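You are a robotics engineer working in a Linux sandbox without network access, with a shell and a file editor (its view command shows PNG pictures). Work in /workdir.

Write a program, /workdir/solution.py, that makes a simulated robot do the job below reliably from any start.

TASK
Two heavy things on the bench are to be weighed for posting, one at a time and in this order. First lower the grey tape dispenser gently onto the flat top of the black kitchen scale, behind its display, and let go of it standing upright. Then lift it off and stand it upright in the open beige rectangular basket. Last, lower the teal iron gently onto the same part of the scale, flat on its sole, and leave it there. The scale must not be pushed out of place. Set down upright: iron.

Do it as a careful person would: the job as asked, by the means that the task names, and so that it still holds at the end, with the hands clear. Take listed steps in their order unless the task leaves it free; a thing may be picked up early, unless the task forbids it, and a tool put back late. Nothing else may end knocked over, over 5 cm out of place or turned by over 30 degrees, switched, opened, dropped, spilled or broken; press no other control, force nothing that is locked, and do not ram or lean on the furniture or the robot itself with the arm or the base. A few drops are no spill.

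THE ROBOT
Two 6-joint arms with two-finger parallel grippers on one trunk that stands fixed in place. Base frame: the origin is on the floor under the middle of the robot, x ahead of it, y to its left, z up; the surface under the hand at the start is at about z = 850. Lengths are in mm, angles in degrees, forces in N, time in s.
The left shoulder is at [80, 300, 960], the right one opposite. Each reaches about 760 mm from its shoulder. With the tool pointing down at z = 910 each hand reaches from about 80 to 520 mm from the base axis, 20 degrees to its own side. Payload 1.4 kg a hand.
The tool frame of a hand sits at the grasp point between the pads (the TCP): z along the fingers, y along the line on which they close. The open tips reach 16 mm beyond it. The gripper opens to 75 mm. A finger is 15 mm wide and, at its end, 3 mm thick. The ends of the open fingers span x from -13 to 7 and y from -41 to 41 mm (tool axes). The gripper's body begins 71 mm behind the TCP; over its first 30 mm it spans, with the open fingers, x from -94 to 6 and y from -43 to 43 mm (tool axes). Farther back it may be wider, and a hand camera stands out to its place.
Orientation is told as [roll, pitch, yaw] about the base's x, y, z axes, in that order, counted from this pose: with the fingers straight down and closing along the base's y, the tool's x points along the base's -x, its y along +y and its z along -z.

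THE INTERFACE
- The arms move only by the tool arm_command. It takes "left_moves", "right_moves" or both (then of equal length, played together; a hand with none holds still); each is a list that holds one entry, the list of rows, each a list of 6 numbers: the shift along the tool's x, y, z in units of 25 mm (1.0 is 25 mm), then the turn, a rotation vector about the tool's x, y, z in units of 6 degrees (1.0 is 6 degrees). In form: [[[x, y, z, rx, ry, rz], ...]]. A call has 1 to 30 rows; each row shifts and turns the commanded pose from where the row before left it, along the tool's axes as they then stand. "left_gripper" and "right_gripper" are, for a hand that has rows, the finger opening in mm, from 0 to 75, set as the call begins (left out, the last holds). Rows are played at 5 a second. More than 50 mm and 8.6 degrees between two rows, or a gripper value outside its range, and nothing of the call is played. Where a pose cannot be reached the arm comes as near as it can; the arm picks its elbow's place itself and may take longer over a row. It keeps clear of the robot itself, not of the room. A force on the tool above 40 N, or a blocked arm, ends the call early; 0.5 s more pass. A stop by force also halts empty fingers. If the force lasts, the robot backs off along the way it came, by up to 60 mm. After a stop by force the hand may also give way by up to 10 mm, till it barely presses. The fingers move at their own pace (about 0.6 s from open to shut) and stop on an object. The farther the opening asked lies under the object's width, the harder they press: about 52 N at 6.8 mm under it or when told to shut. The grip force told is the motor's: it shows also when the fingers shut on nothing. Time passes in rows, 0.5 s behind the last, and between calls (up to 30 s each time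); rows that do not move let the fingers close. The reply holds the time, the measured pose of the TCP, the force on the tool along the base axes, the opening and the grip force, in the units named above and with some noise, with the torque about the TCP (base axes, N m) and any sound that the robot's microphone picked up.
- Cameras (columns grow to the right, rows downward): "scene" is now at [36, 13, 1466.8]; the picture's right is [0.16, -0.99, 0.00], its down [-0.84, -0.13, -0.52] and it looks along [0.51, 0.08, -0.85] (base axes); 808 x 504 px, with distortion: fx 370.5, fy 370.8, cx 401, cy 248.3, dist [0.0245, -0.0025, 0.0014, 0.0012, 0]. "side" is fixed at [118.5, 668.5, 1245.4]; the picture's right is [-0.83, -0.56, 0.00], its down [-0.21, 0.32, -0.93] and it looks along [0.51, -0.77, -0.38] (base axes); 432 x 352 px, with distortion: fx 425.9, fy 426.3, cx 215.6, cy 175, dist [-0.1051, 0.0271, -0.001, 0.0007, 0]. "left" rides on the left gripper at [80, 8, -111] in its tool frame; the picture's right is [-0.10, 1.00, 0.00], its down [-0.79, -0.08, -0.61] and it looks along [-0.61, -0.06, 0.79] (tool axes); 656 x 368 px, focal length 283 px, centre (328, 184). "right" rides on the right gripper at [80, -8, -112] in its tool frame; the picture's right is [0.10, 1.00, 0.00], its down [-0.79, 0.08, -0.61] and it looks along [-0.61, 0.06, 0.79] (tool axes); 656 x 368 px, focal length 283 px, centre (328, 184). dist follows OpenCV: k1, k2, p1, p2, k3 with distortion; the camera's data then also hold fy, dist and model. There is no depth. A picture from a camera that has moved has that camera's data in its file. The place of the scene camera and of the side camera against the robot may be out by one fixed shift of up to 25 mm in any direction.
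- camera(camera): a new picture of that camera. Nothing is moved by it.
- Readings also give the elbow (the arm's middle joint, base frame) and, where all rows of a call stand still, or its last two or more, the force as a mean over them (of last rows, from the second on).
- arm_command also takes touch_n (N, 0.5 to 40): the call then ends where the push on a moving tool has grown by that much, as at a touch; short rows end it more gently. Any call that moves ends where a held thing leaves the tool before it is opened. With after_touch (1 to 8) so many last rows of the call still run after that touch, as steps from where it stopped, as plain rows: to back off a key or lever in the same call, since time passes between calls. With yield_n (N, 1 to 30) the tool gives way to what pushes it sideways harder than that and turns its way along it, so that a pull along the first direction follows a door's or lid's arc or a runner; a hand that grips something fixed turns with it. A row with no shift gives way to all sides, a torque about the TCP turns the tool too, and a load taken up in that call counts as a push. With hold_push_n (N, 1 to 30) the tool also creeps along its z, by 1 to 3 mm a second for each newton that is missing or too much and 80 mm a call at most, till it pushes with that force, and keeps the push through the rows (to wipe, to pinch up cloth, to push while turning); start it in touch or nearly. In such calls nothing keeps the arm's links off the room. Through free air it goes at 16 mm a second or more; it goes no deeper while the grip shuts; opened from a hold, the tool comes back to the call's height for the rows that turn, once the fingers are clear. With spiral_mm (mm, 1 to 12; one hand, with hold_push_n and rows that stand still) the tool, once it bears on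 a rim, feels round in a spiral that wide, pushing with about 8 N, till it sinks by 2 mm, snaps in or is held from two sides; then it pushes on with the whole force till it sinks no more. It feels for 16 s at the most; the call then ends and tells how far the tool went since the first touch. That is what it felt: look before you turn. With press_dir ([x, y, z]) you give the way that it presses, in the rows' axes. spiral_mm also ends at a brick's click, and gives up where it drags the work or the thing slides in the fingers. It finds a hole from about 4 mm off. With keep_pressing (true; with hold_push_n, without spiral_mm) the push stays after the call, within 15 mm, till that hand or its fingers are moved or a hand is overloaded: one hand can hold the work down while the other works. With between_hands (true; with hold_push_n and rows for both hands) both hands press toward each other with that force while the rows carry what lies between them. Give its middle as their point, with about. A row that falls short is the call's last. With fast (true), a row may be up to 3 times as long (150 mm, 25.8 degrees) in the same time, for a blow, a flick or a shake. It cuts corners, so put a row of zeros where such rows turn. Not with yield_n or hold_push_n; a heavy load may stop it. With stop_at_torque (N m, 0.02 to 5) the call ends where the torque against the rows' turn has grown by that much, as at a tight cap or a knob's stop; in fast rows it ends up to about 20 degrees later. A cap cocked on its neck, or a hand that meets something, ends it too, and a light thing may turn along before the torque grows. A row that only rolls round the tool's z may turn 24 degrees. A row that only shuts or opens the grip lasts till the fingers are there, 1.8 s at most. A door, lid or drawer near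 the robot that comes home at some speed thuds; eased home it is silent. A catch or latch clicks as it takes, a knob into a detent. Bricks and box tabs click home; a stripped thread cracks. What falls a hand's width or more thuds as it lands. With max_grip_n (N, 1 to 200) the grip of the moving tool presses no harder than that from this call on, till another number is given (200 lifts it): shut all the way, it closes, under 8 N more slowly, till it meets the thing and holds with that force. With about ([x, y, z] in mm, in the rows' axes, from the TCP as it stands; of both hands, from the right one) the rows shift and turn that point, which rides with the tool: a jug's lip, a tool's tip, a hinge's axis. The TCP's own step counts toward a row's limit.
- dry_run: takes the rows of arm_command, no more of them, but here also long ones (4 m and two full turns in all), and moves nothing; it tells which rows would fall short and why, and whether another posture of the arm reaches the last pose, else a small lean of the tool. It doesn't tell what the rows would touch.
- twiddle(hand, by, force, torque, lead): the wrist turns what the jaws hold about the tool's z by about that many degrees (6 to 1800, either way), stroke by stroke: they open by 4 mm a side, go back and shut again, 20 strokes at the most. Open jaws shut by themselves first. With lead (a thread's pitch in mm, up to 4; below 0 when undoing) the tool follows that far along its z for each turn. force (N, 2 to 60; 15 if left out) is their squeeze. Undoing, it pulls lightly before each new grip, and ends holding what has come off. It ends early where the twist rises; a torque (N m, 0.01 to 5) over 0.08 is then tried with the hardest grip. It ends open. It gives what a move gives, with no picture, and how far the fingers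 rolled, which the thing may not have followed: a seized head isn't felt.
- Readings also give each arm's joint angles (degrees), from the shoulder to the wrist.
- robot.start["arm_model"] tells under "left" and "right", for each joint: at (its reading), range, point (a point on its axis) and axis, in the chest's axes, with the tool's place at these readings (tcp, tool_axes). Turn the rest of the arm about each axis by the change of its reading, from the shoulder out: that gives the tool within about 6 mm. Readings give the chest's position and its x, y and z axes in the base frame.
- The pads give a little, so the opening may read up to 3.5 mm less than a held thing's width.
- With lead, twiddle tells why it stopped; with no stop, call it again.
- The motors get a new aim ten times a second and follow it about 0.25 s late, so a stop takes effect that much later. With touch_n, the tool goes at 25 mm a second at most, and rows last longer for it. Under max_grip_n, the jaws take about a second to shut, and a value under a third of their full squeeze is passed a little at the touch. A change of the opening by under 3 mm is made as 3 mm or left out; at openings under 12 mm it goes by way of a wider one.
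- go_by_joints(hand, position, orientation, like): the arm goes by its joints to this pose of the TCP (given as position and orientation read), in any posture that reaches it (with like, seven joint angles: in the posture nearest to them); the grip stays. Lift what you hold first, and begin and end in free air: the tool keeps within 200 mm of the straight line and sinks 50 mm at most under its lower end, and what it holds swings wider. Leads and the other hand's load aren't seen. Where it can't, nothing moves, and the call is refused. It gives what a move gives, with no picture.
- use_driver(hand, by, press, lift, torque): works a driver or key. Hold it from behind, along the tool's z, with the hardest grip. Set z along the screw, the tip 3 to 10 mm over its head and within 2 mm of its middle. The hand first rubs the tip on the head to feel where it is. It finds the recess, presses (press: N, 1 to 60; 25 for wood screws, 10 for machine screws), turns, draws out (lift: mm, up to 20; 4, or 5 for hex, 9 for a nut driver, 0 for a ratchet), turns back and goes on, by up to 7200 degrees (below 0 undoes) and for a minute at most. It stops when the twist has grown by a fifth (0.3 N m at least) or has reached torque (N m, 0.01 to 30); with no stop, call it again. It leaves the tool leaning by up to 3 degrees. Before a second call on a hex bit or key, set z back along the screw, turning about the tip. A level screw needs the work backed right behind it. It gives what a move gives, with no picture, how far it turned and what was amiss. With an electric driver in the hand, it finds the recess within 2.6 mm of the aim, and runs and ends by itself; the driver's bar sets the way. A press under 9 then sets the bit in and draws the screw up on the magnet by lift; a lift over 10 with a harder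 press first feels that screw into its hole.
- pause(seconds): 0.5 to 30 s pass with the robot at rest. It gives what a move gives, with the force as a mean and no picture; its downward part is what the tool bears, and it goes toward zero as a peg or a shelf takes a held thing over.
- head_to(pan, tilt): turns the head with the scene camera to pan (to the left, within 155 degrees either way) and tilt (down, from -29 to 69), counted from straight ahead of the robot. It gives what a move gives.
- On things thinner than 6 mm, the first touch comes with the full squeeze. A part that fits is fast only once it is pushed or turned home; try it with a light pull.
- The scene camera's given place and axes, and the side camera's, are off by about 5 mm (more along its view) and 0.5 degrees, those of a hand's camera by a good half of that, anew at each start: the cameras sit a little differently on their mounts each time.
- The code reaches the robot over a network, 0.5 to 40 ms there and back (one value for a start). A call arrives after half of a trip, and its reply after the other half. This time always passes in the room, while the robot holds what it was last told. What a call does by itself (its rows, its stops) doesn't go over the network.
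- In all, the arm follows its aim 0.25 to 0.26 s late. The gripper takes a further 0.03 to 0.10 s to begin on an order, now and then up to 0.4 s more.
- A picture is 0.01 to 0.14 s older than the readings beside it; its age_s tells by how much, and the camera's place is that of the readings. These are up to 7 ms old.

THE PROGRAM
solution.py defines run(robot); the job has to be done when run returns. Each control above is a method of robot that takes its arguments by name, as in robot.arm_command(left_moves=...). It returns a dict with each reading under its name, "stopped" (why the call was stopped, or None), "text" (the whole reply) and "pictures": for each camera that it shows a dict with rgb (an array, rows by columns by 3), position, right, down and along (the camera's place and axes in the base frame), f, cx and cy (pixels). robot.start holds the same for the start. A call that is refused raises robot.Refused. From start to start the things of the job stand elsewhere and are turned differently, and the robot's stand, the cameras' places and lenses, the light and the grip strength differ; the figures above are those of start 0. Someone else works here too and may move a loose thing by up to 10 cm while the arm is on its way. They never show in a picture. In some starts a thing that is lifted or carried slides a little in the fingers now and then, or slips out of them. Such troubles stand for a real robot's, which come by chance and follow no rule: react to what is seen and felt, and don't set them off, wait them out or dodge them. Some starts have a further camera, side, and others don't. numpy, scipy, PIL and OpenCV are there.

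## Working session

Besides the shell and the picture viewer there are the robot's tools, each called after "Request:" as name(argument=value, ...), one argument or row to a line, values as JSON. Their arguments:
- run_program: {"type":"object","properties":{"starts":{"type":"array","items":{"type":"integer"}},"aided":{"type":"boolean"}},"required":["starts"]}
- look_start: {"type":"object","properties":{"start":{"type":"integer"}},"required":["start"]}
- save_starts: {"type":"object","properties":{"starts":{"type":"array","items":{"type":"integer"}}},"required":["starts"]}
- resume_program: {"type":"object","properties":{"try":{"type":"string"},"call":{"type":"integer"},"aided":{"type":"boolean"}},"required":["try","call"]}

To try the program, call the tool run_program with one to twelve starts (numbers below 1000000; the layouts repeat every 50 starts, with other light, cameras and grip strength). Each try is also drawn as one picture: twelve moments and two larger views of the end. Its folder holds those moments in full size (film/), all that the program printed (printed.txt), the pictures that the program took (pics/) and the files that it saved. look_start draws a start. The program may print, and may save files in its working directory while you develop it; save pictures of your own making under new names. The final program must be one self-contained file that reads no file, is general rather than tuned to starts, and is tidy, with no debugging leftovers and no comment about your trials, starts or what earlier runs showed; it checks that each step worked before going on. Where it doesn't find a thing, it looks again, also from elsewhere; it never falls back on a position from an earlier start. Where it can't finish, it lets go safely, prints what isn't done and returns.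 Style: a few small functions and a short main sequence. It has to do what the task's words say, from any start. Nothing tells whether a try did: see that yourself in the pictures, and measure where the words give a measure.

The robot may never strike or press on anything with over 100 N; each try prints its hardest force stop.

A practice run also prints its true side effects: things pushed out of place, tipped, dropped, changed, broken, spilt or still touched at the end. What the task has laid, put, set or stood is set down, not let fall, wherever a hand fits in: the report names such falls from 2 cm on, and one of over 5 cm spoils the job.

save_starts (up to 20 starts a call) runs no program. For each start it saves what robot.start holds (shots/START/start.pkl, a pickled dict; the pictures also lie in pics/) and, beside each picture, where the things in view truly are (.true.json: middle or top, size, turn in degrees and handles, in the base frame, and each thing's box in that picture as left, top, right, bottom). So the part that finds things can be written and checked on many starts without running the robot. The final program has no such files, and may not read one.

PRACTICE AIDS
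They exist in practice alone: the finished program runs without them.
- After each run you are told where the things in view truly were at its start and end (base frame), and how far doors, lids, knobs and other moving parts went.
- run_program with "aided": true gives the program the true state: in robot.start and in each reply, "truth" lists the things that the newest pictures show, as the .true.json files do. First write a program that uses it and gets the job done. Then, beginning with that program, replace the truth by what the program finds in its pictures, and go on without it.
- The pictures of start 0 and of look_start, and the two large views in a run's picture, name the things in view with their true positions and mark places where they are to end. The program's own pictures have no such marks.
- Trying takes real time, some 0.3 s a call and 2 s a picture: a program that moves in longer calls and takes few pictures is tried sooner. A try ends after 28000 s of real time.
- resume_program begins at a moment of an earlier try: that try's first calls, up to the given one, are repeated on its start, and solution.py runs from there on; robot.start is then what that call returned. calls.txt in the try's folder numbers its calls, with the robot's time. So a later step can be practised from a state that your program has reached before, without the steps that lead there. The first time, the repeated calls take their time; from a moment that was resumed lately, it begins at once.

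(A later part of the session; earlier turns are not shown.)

View /workdir/tmp/m1.png

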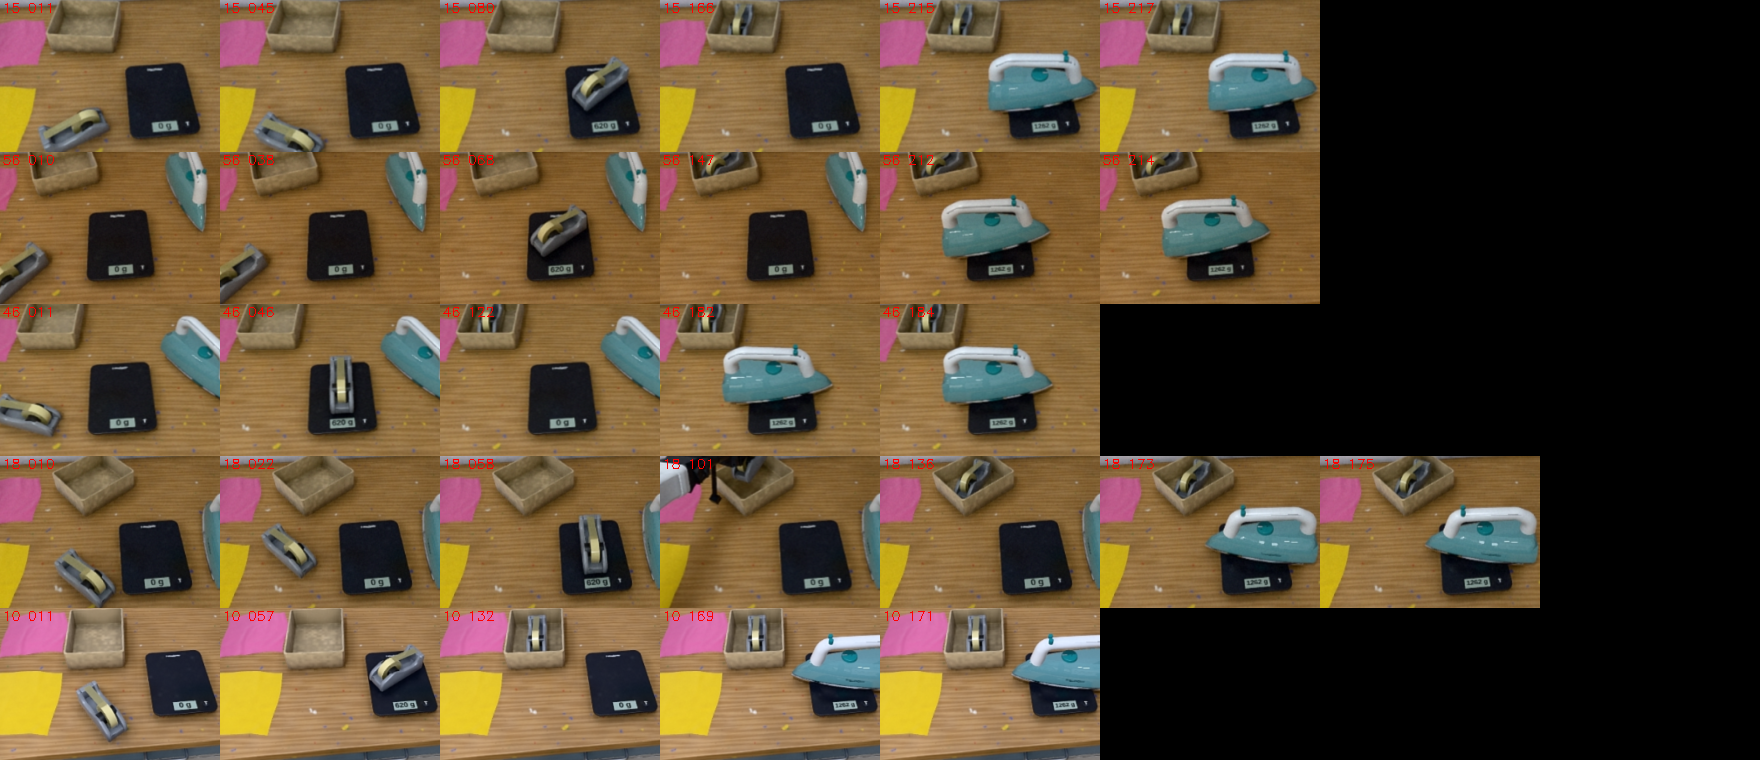

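View /workdir/tmp/m2.png

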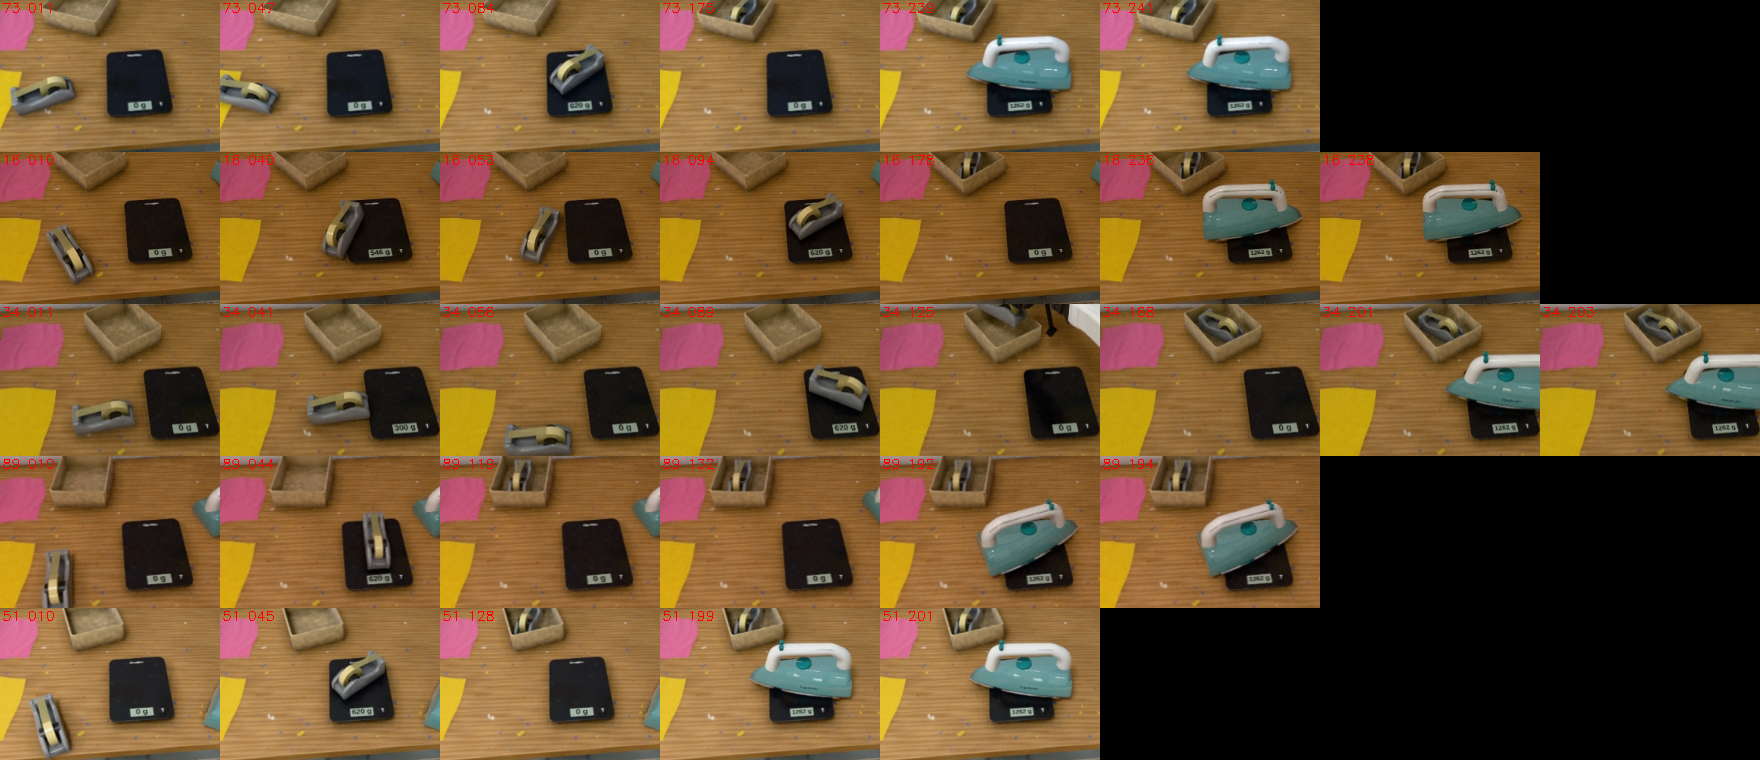

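```bash
cd /workdir && for d in runs/061*; do echo "== $d"; ls $d | tr '\n' ' '; echo; cat $d/printed.txt | head -20; done
```

```text
== runs/061_start173515
calls.txt film film.png pics printed.txt solution.py 
== runs/061_start204856
calls.txt film film.png pics printed.txt solution.py 
Trouble: the held thing left the tool.
Trouble: the dispenser is not in the hand.
== runs/061_start356946
calls.txt film film.png pics printed.txt solution.py 
== runs/061_start410218
calls.txt film film.png pics printed.txt solution.py 
Trouble: the dispenser is not where it was.
== runs/061_start528310
calls.txt film film.png pics printed.txt solution.py 
== runs/061_start612473
calls.txt film film.png pics printed.txt solution.py 
== runs/061_start690816
calls.txt film film.png pics printed.txt solution.py 
Trouble: the held thing left the tool.
Trouble: the dispenser is not in the hand.
Trouble: the dispenser is not where it was.
== runs/061_start749634
calls.txt film film.png pics printed.txt solution.py 
Trouble: the held thing left the tool.
Trouble: the dispenser is not in the hand.
Trouble: the dispenser is not where it was.
== runs/061_start85289
calls.txt film film.png pics printed.txt solution.py 
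Trouble: the iron is not where it was.
== runs/061_start937151
calls.txt film film.png pics printed.txt solution.py 
```

```bash
cd /workdir && python -m py_compile solution.py && grep -nE "open\(|imwrite|pickle|truth|np\.load|np\.save|import |trial|start [0-9]" solution.py; sed -n 1,330p solution.py
```

```text
7:from contextlib import suppress
9:import cv2
10:import numpy as np
11:from scipy import ndimage
12:from scipy.linalg import block_diag
13:from scipy.optimize import linprog
14:from scipy.spatial import ConvexHull
15:from scipy.spatial.transform import Rotation
16:from scipy.special import expit
"""Weigh the tape dispenser and then the iron on the kitchen scale.

The things are found by fitting models of their shapes to the pictures. A Kalman filter keeps their poses, and the errors of the
cameras and the joints. Each move is planned from these poses, and is checked by a new look before the next one begins.
Poses are 4x4 matrices; lengths are in mm and angles in degrees unless noted.
"""
from contextlib import suppress

import cv2
import numpy as np
from scipy import ndimage
from scipy.linalg import block_diag
from scipy.optimize import linprog
from scipy.spatial import ConvexHull
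from scipy.spatial.transform import Rotation
from scipy.special import expit

# ---------------------------------------------------------------- poses

inv = np.linalg.inv
DOWN = np.diag([-1.0, 1.0, -1.0, 1.0])


def shift(x=0.0, y=0.0, z=0.0):
    """Translation as a 4x4 pose; arrays give a stack of poses."""
    xyz = np.stack(np.broadcast_arrays(x, y, z), -1)
    T = np.tile(np.eye(4), xyz.shape[:-1] + (1, 1))
    T[..., :3, 3] = xyz
    return T


def turn(axis, degrees):
    """Rotation about 'x', 'y' or 'z' as a 4x4 pose; an array gives a stack of poses."""
    a = np.radians(degrees)
    i, j = {'x': (1, 2), 'y': (2, 0), 'z': (0, 1)}[axis]
    T = np.tile(np.eye(4), np.shape(a) + (1, 1))
    T[..., i, i] = T[..., j, j] = np.cos(a)
    T[..., j, i], T[..., i, j] = np.sin(a), -np.sin(a)
    return T


def frame(position, rotvec):
    T = shift(*position)
    T[:3, :3] = Rotation.from_rotvec(rotvec).as_matrix()
    return T


def rotvec(T):
    return Rotation.from_matrix(T[:3, :3]).as_rotvec()


def standing(x, y, z, yaw):
    """An upright pose."""
    return shift(x, y, z) @ turn('z', yaw)


def yaw_of(T):
    return np.degrees(np.arctan2(T[..., 1, 0], T[..., 0, 0]))


def lean_of(T):
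    return np.degrees(np.arccos(np.clip(T[..., 2, 2], -1, 1)))


def wrap(degrees, period=360):
    return (degrees + period / 2) % period - period / 2


def apply(T, points):
    return np.asarray(points, float) @ np.swapaxes(T[..., :3, :3], -1, -2) + T[..., None, :3, 3]


def gap(A, B):
    """Distance (mm) and angle (degrees) between two poses."""
    return np.linalg.norm(A[:3, 3] - B[:3, 3]), np.degrees(np.linalg.norm(rotvec(inv(A) @ B)))


def blend(A, B, share):
    """The pose that share of the way from A to B."""
    T = A @ frame((0, 0, 0), share * rotvec(inv(A) @ B))
    T[:3, 3] = A[:3, 3] + share * (B[:3, 3] - A[:3, 3])
    return T


def offset(A, B):
    """The shift (mm) and the turn (rad) about its own place that take the pose B to A."""
    return np.r_[A[:3, 3] - B[:3, 3], rotvec(A @ inv(B))]


def displaced(T, change):
    """The pose T after a shift (mm) and a turn (rad) about its own place."""
    return frame(T[:3, 3] + change[:3], change[3:]) @ shift(*-T[:3, 3]) @ T


def lever(A, B):
    """Turns a small shift and turn at the pose A into those at the pose B that rides with it."""
    matrix = np.eye(6)
    matrix[:3, 3:] = np.cross(np.eye(3), B[:3, 3] - A[:3, 3]).T
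    return matrix


def spread(mm, degrees):
    """Covariance of a pose."""
    return np.diag(np.r_[np.broadcast_to(mm, 3), np.radians(np.broadcast_to(degrees, 3))] ** 2)


def grid(*axes):
    """All combinations of the values, as one flat array for each axis."""
    return [a.ravel() for a in np.meshgrid(*axes, indexing='ij')]


# ---------------------------------------------------------------- arm geometry

BASES = {'left': np.array([60.0, 300.0, 960.0]), 'right': np.array([60.0, -300.0, 960.0])}
SHOULDER, UPPER_ARM, FOREARM, WRIST, HAND, HAND_OFFSET, ELBOW_BEND = 20.0, 264.0, 252.2, 74.0, 166.3, 44.0, 13.76
JOINT_LOW = np.array([-120, -88, 0, -88, -88, -118])
JOINT_HIGH = np.array([120, 118, 175, 88, 88, 118])


def link_frames(side, q):
    """Frames at the six joints and at the TCP."""
    steps = [shift(*BASES[side]) @ turn('z', q[0]), shift(SHOULDER) @ turn('y', q[1]),
             shift(z=UPPER_ARM) @ turn('y', q[2] - ELBOW_BEND), shift(z=FOREARM) @ turn('y', q[3] + ELBOW_BEND),
             shift(z=WRIST) @ turn('x', -q[4]), turn('z', q[5]), shift(HAND_OFFSET, 0, HAND)]
    frames = [steps[0]]
    for step in steps[1:]:
        frames.append(frames[-1] @ step)
    return frames


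def jacobian(side, q):
    """TCP motion (mm, rad) per radian of each joint."""
    frames = link_frames(side, q)
    axes = np.array([F[:3, i] for F, i in zip(frames, (2, 1, 1, 1, 0, 2))]) * [[1], [1], [1], [1], [-1], [1]]
    levers = frames[-1][:3, 3] - np.array([F[:3, 3] for F in frames[:6]])
    return np.hstack([np.cross(axes, levers), axes]).T


def tool_at(side, q):
    return link_frames(side, q)[-1]


def joints_for(side, T):
    """Joint angles for a TCP pose (or a stack of them), and the mm of stretch that the arm has left."""
    x, y, z = (T[..., :3, i] for i in range(3))
    w = T[..., :3, 3] - HAND * z - HAND_OFFSET * x - BASES[side]
    azimuth = np.arctan2(w[..., 1], w[..., 0])
    c, s = np.cos(azimuth), np.sin(azimuth)
    pitch = np.arctan2(z[..., 0] * c + z[..., 1] * s, z[..., 2]) % (2 * np.pi)
    out = np.hypot(w[..., 0], w[..., 1]) - SHOULDER - WRIST * np.sin(pitch)
    up = w[..., 2] - WRIST * np.cos(pitch)
    span = np.hypot(out, up)
    elbow = np.arccos(np.clip((span ** 2 - UPPER_ARM ** 2 - FOREARM ** 2) / (2 * UPPER_ARM * FOREARM), -1, 1))
    shoulder = np.arctan2(out, up) - np.arctan2(FOREARM * np.sin(elbow), UPPER_ARM + FOREARM * np.cos(elbow))
    elbow = elbow + np.radians(ELBOW_BEND)
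    swing = np.arcsin(np.clip(z[..., 1] * c - z[..., 0] * s, -1, 1))
    across = np.stack([-np.cos(pitch) * c, -np.cos(pitch) * s, np.sin(pitch)], -1)
    roll = np.arctan2((y * across).sum(-1), -(x * across).sum(-1))
    q = np.stack([azimuth, shoulder, elbow, pitch - shoulder - elbow, swing, roll], -1)
    return np.degrees(q), UPPER_ARM + FOREARM - span


def ease(side, T):
    """How far a TCP pose is inside the arm's reach: the least of spare stretch (mm) and spare joint travel (degrees)."""
    q, stretch = joints_for(side, T)
    return np.minimum(stretch, np.minimum(q - JOINT_LOW, JOINT_HIGH - q).min(-1))


def reachable(side, T):
    """T, or else the pose at its place that leans outward just enough for the arm to reach it."""
    if ease(side, T) >= 0:
        return T
    x, y, _ = T[:3, 3] - BASES[side]
    axis = np.array([0, 0, 0, y, -x, 0]) / np.hypot(x, y)
    options = np.array([displaced(T, lean * axis) for lean in np.radians(np.arange(0, 35, .5))])
    return options[np.minimum(ease(side, options), 0).argmax()]


# ---------------------------------------------------------------- shapes of the things


class Part:
    """A convex piece of one colour."""

    def __init__(self, colour, points):
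        points = np.array(points, float)
        hull = ConvexHull(points)
        self.colour = colour
        self.points = points[hull.vertices]
        self.planes = np.unique(hull.equations.round(5), axis=0)


def box(xs, ys, zs):
    return [(x, y, z) for x in xs for y in ys for z in zs]


def slab(profile, ys):
    return [(x, y, z) for x, z in profile for y in ys]


def disc(x, z, radius, corners):
    a = np.arange(corners) * 2 * np.pi / corners
    return list(zip(x + radius * np.cos(a), z + radius * np.sin(a)))


def rounded(half_x, half_y, radius, zs):
    return [(sx * (half_x - radius + radius * np.cos(a)), sy * (half_y - radius + radius * np.sin(a)), z)
            for sx in (1, -1) for sy in (1, -1) for a in np.linspace(0, np.pi / 2, 5) for z in zs]


def ball(centre, radius):
    k = np.arange(60) + 0.5
    z = 1 - k / 30
    ring = np.sqrt(1 - z * z)
    return list(np.array(centre) + radius * np.c_[ring * np.cos(k * 2.4), ring * np.sin(k * 2.4), z])


def dispenser_parts():
    """Origin under its middle, x toward the end with the roll."""
    cheek = ([(-74, 1), (-74, 52), (-63, 52), (-49, 33), (-49, 1)], [(-74, 1), (-74, 31), (28, 31), (28, 1)],
             [(-14, 1), (-14, 31), (28, 47), (44, 47), (74, 25), (74, 1)])
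    grey = [slab(piece, ys) for piece in cheek for ys in ((20, 28.4), (-28.4, -20))]
    grey += [box((-74, 74), (-28, 28), (1, 14)), box((-74, -58), (-20, 20), (1, 55)), box((66, 74), (-28, 28), (1, 20))]
    tape = [slab(disc(28, 38, 34, 20), (-9.8, 9.8)), slab([(-68, 56), (-68, 55.5), (23, 71.5), (23, 71)], (-9.8, 9.8))]
    return ([Part('grey', p) for p in grey] + [Part('tape', p) for p in tape]
            + [Part('black', slab(disc(28, 38, 16.3, 12), (-23.3, 23.3)))])


def iron_parts():
    """Origin under its middle, x toward the heel."""
    skirt = [(-143, 1, 11), (-110, 16, 11), (-70, 30, 11), (-20, 42, 11), (40, 52, 11), (90, 57, 11), (139, 58, 11)]
    back = [(-125, 2, 46), (-105, 5, 60), (-67, 9, 74), (-20, 17, 76), (40, 33, 70), (90, 36, 69), (139, 45, 62)]
    handle = [(-80, 0, 50), (-59, 0, 116), (-40, 0, 129), (87, 0, 129), (120, 0, 108), (127, 0, 50)]
    knobs = [(15, 0, 20, (74, 82)), (-39, 8, 5.5, (138, 148.5)), (-39, -8, 5.5, (138, 148.5))]
    return ([Part('teal', [(x, s * y, z) for x, y, z in skirt + back for s in (1, -1)])]
            + [Part('handle', ball(a, 16) + ball(b, 16)) for a, b in zip(handle, handle[1:])]
            + [Part('deep', [(*p, z) for p in disc(x, y, r, 14) for z in zs]) for x, y, r, zs in knobs])


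def finger_parts(opening):
    """Both fingers and the rail that they run on, in tool axes."""
    h = opening / 2
    finger = [(7, h, 16), (-11, h, 12), (7, h + 3, 16), (-11, h + 3, 12), (7, h, -71), (-50, h, -71), (-50, h + 23, -71),
              (7, h + 23, -71), (7, h + 23, -60)]
    rail = Part('finger', box((-94, 8), (-45, 45), (-101, -69)))
    return [Part('finger', np.array(finger) * [1, s, 1]) for s in (1, -1)] + [rail]


def fingertip_parts(opening):
    h = opening / 2
    tip = [(4.9, h, 16), (4.9, h + 2.7, 16), (-6.6, h, 15), (7, h + 6.6, -14), (-30.8, h, -14), (7, h, -14),
           (-42.8, h, -44), (7, h, -44)]
    return [Part('finger', np.array(tip) * [1, s, 1]) for s in (1, -1)]


SHAPES = {'scale': [Part('plate', rounded(110, 85, 18.8, (15.5, 18))),
                    Part('display', box((-98.4, -73.6), (-31.4, 31.4), (17, 18.8)))],
          'basket': [Part('beige', rounded(100, 85, 10, (10, 70))), Part('hollow', rounded(94, 79, 4, (69.9, 70.1)))],
          'iron': iron_parts(), 'dispenser': dispenser_parts()}


# ---------------------------------------------------------------- clearances

BENCH, PAN, PAN_MIDDLE, FLOOR, RIM = 850.0, 18.0, 18.0, 6.0, 70.0
BASKET_INSIDE = np.array([94.0, 79.0])
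WEIGHTS = {'dispenser': (6.1, (0, 0, 22)), 'iron': (12.6, (15, 0, 50))}  # newtons, and where they act


def along_lines(lines, spacing):
    """Points along polylines and along their mirror images in y."""
    points = np.concatenate([np.linspace(a, b, int(np.linalg.norm(np.subtract(a, b)) / spacing) + 2)
                             for line in lines for a, b in zip(line, line[1:])])
    return np.vstack([points, points * [1, -1, 1]])


OPEN_FINGERS = along_lines([[(7, 37, -71), (7, 37, 16), (7, 41, 16), (7, 60, -60)], [(-11, 39, 12), (-50, 60, -71)]], 7)
GRIPPER_BODY = along_lines([[(7, 0, -71), (7, 45, -71), (-94, 45, -71), (-94, 0, -71)],
                            [(-94, 45, -71), (-80, 45, -170), (7, 45, -140)],
                            [(7, 25, -100), (97, 29, -98), (111, 29, -116), (78, 29, -142)],
                            [(97, 0, -98), (111, 0, -116)]], 22)
HAND_POINTS = np.vstack([OPEN_FINGERS, GRIPPER_BODY])
FOOTPRINTS = {'dispenser': along_lines([[(-75, 0, 0), (-75, 29, 0), (75, 29, 0), (75, 0, 0)]], 7),
              'iron': along_lines([[(-143, 0, 0), (-70, 30, 0), (40, 52, 0), (142, 58, 0), (142, 0, 0)]], 7)}
SOLIDS = {'dispenser': [Part('', box((-75, 75), (-29, 29), (0, 72)))],
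          'scale': [Part('', box((-110, 110), (-85, 85), (-20, PAN)))],
          'display': [Part('', box((-110, -73), (-66, 33), (0, 40)))],
          'basket': [Part('', box((s * 94, s * 100), (-85, 85), (-20, RIM))) for s in (1, -1)]
          + [Part('', box((-100, 100), (s * 79, s * 85), (-20, RIM))) for s in (1, -1)],
          'iron': [SHAPES['iron'][0], Part('', box((-5, 35), (-20, 20), (74, 82))),
                   Part('', box((-46, -33), (-14, 14), (138, 149))), Part('', box((-55, 103), (-16, 16), (113, 145))),
                   Part('', slab([(-96, 50), (-64, 50), (-40, 113), (-40, 145), (-72, 126)], (-16, 16))),
                   Part('', slab([(111, 50), (143, 50), (136, 116), (95, 145), (87, 113)], (-16, 16)))]}


def clearance(points, places):
    """The least distance (mm) of each set of points from the things at `places`."""
    least = np.full(points.shape[:-2], 100.0)
    for name, T in places.items():
        local = apply(inv(T), points)
        for part in SOLIDS[name]:
            near = ((local > part.points.min(0) - 50) & (local < part.points.max(0) + 50)).all(-1)
            distance = np.full(near.shape, 100.0)
            distance[near] = (local[near] @ part.planes[:, :3].T + part.planes[:, 3]).max(1)
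            least = np.minimum(least, distance.min(-1))
    return least


def support_at(T, places):
    """'scale' or 'basket' if the place of T is over one of them, else None."""
    over = [name for name in ('scale', 'basket') if name in places and (np.abs((inv(places[name]) @ T)[:2, 3]) < (100, 85)).all()]
    return over[0] if over else None


def stands_on(support, name, places):
    return support_at(places[name], places) == support and lean_of(places[name]) < 7


def place_of(support, places):
    return places[support] if support else np.eye(4)


def ground(name, T, places):
    """The height over the bench of what lies under each point of a thing's footprint."""
    heights = np.zeros(len(FOOTPRINTS[name]))
    for support, half, height in (('scale', (110, 85), PAN), ('basket', (101, 86), RIM), ('basket', BASKET_INSIDE - 1, FLOOR)):
        if support in places:
            heights[(np.abs(apply(inv(places[support]) @ T, FOOTPRINTS[name])[:, :2]) < half).all(1)] = height
    return heights
```

```bash
cd /workdir && for s in 300002 411207 523412 634619 745825 857030 968236 179441 280644 391848; do ls -d runs/*_start$s 2>/dev/null; done; echo checked; sed -n '/^def run(/,$p' solution.py
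```

```text
checked
def run(robot):
    tracker = Tracker()
    arms = {side: Arm(robot, side, tracker) for side in BASES}
    head = Head(robot, tracker, arms)
    steps = list(STEPS)
    try:
        for arm in arms.values():
            park(arm)
        first_view = head.survey(['scale', 'basket', 'iron', 'dispenser'])
        scale_before = tracker.seen_from(first_view, 'scale')
        while steps:
            bring(arms, head, *steps[0])
            steps.pop(0)
        check_result(head, first_view, scale_before)
    except (Trouble, robot.Refused) as trouble:
        report(trouble)
        for name, supports in steps:
            print(f'Not done: {name} to the {supports[0]}.')
```

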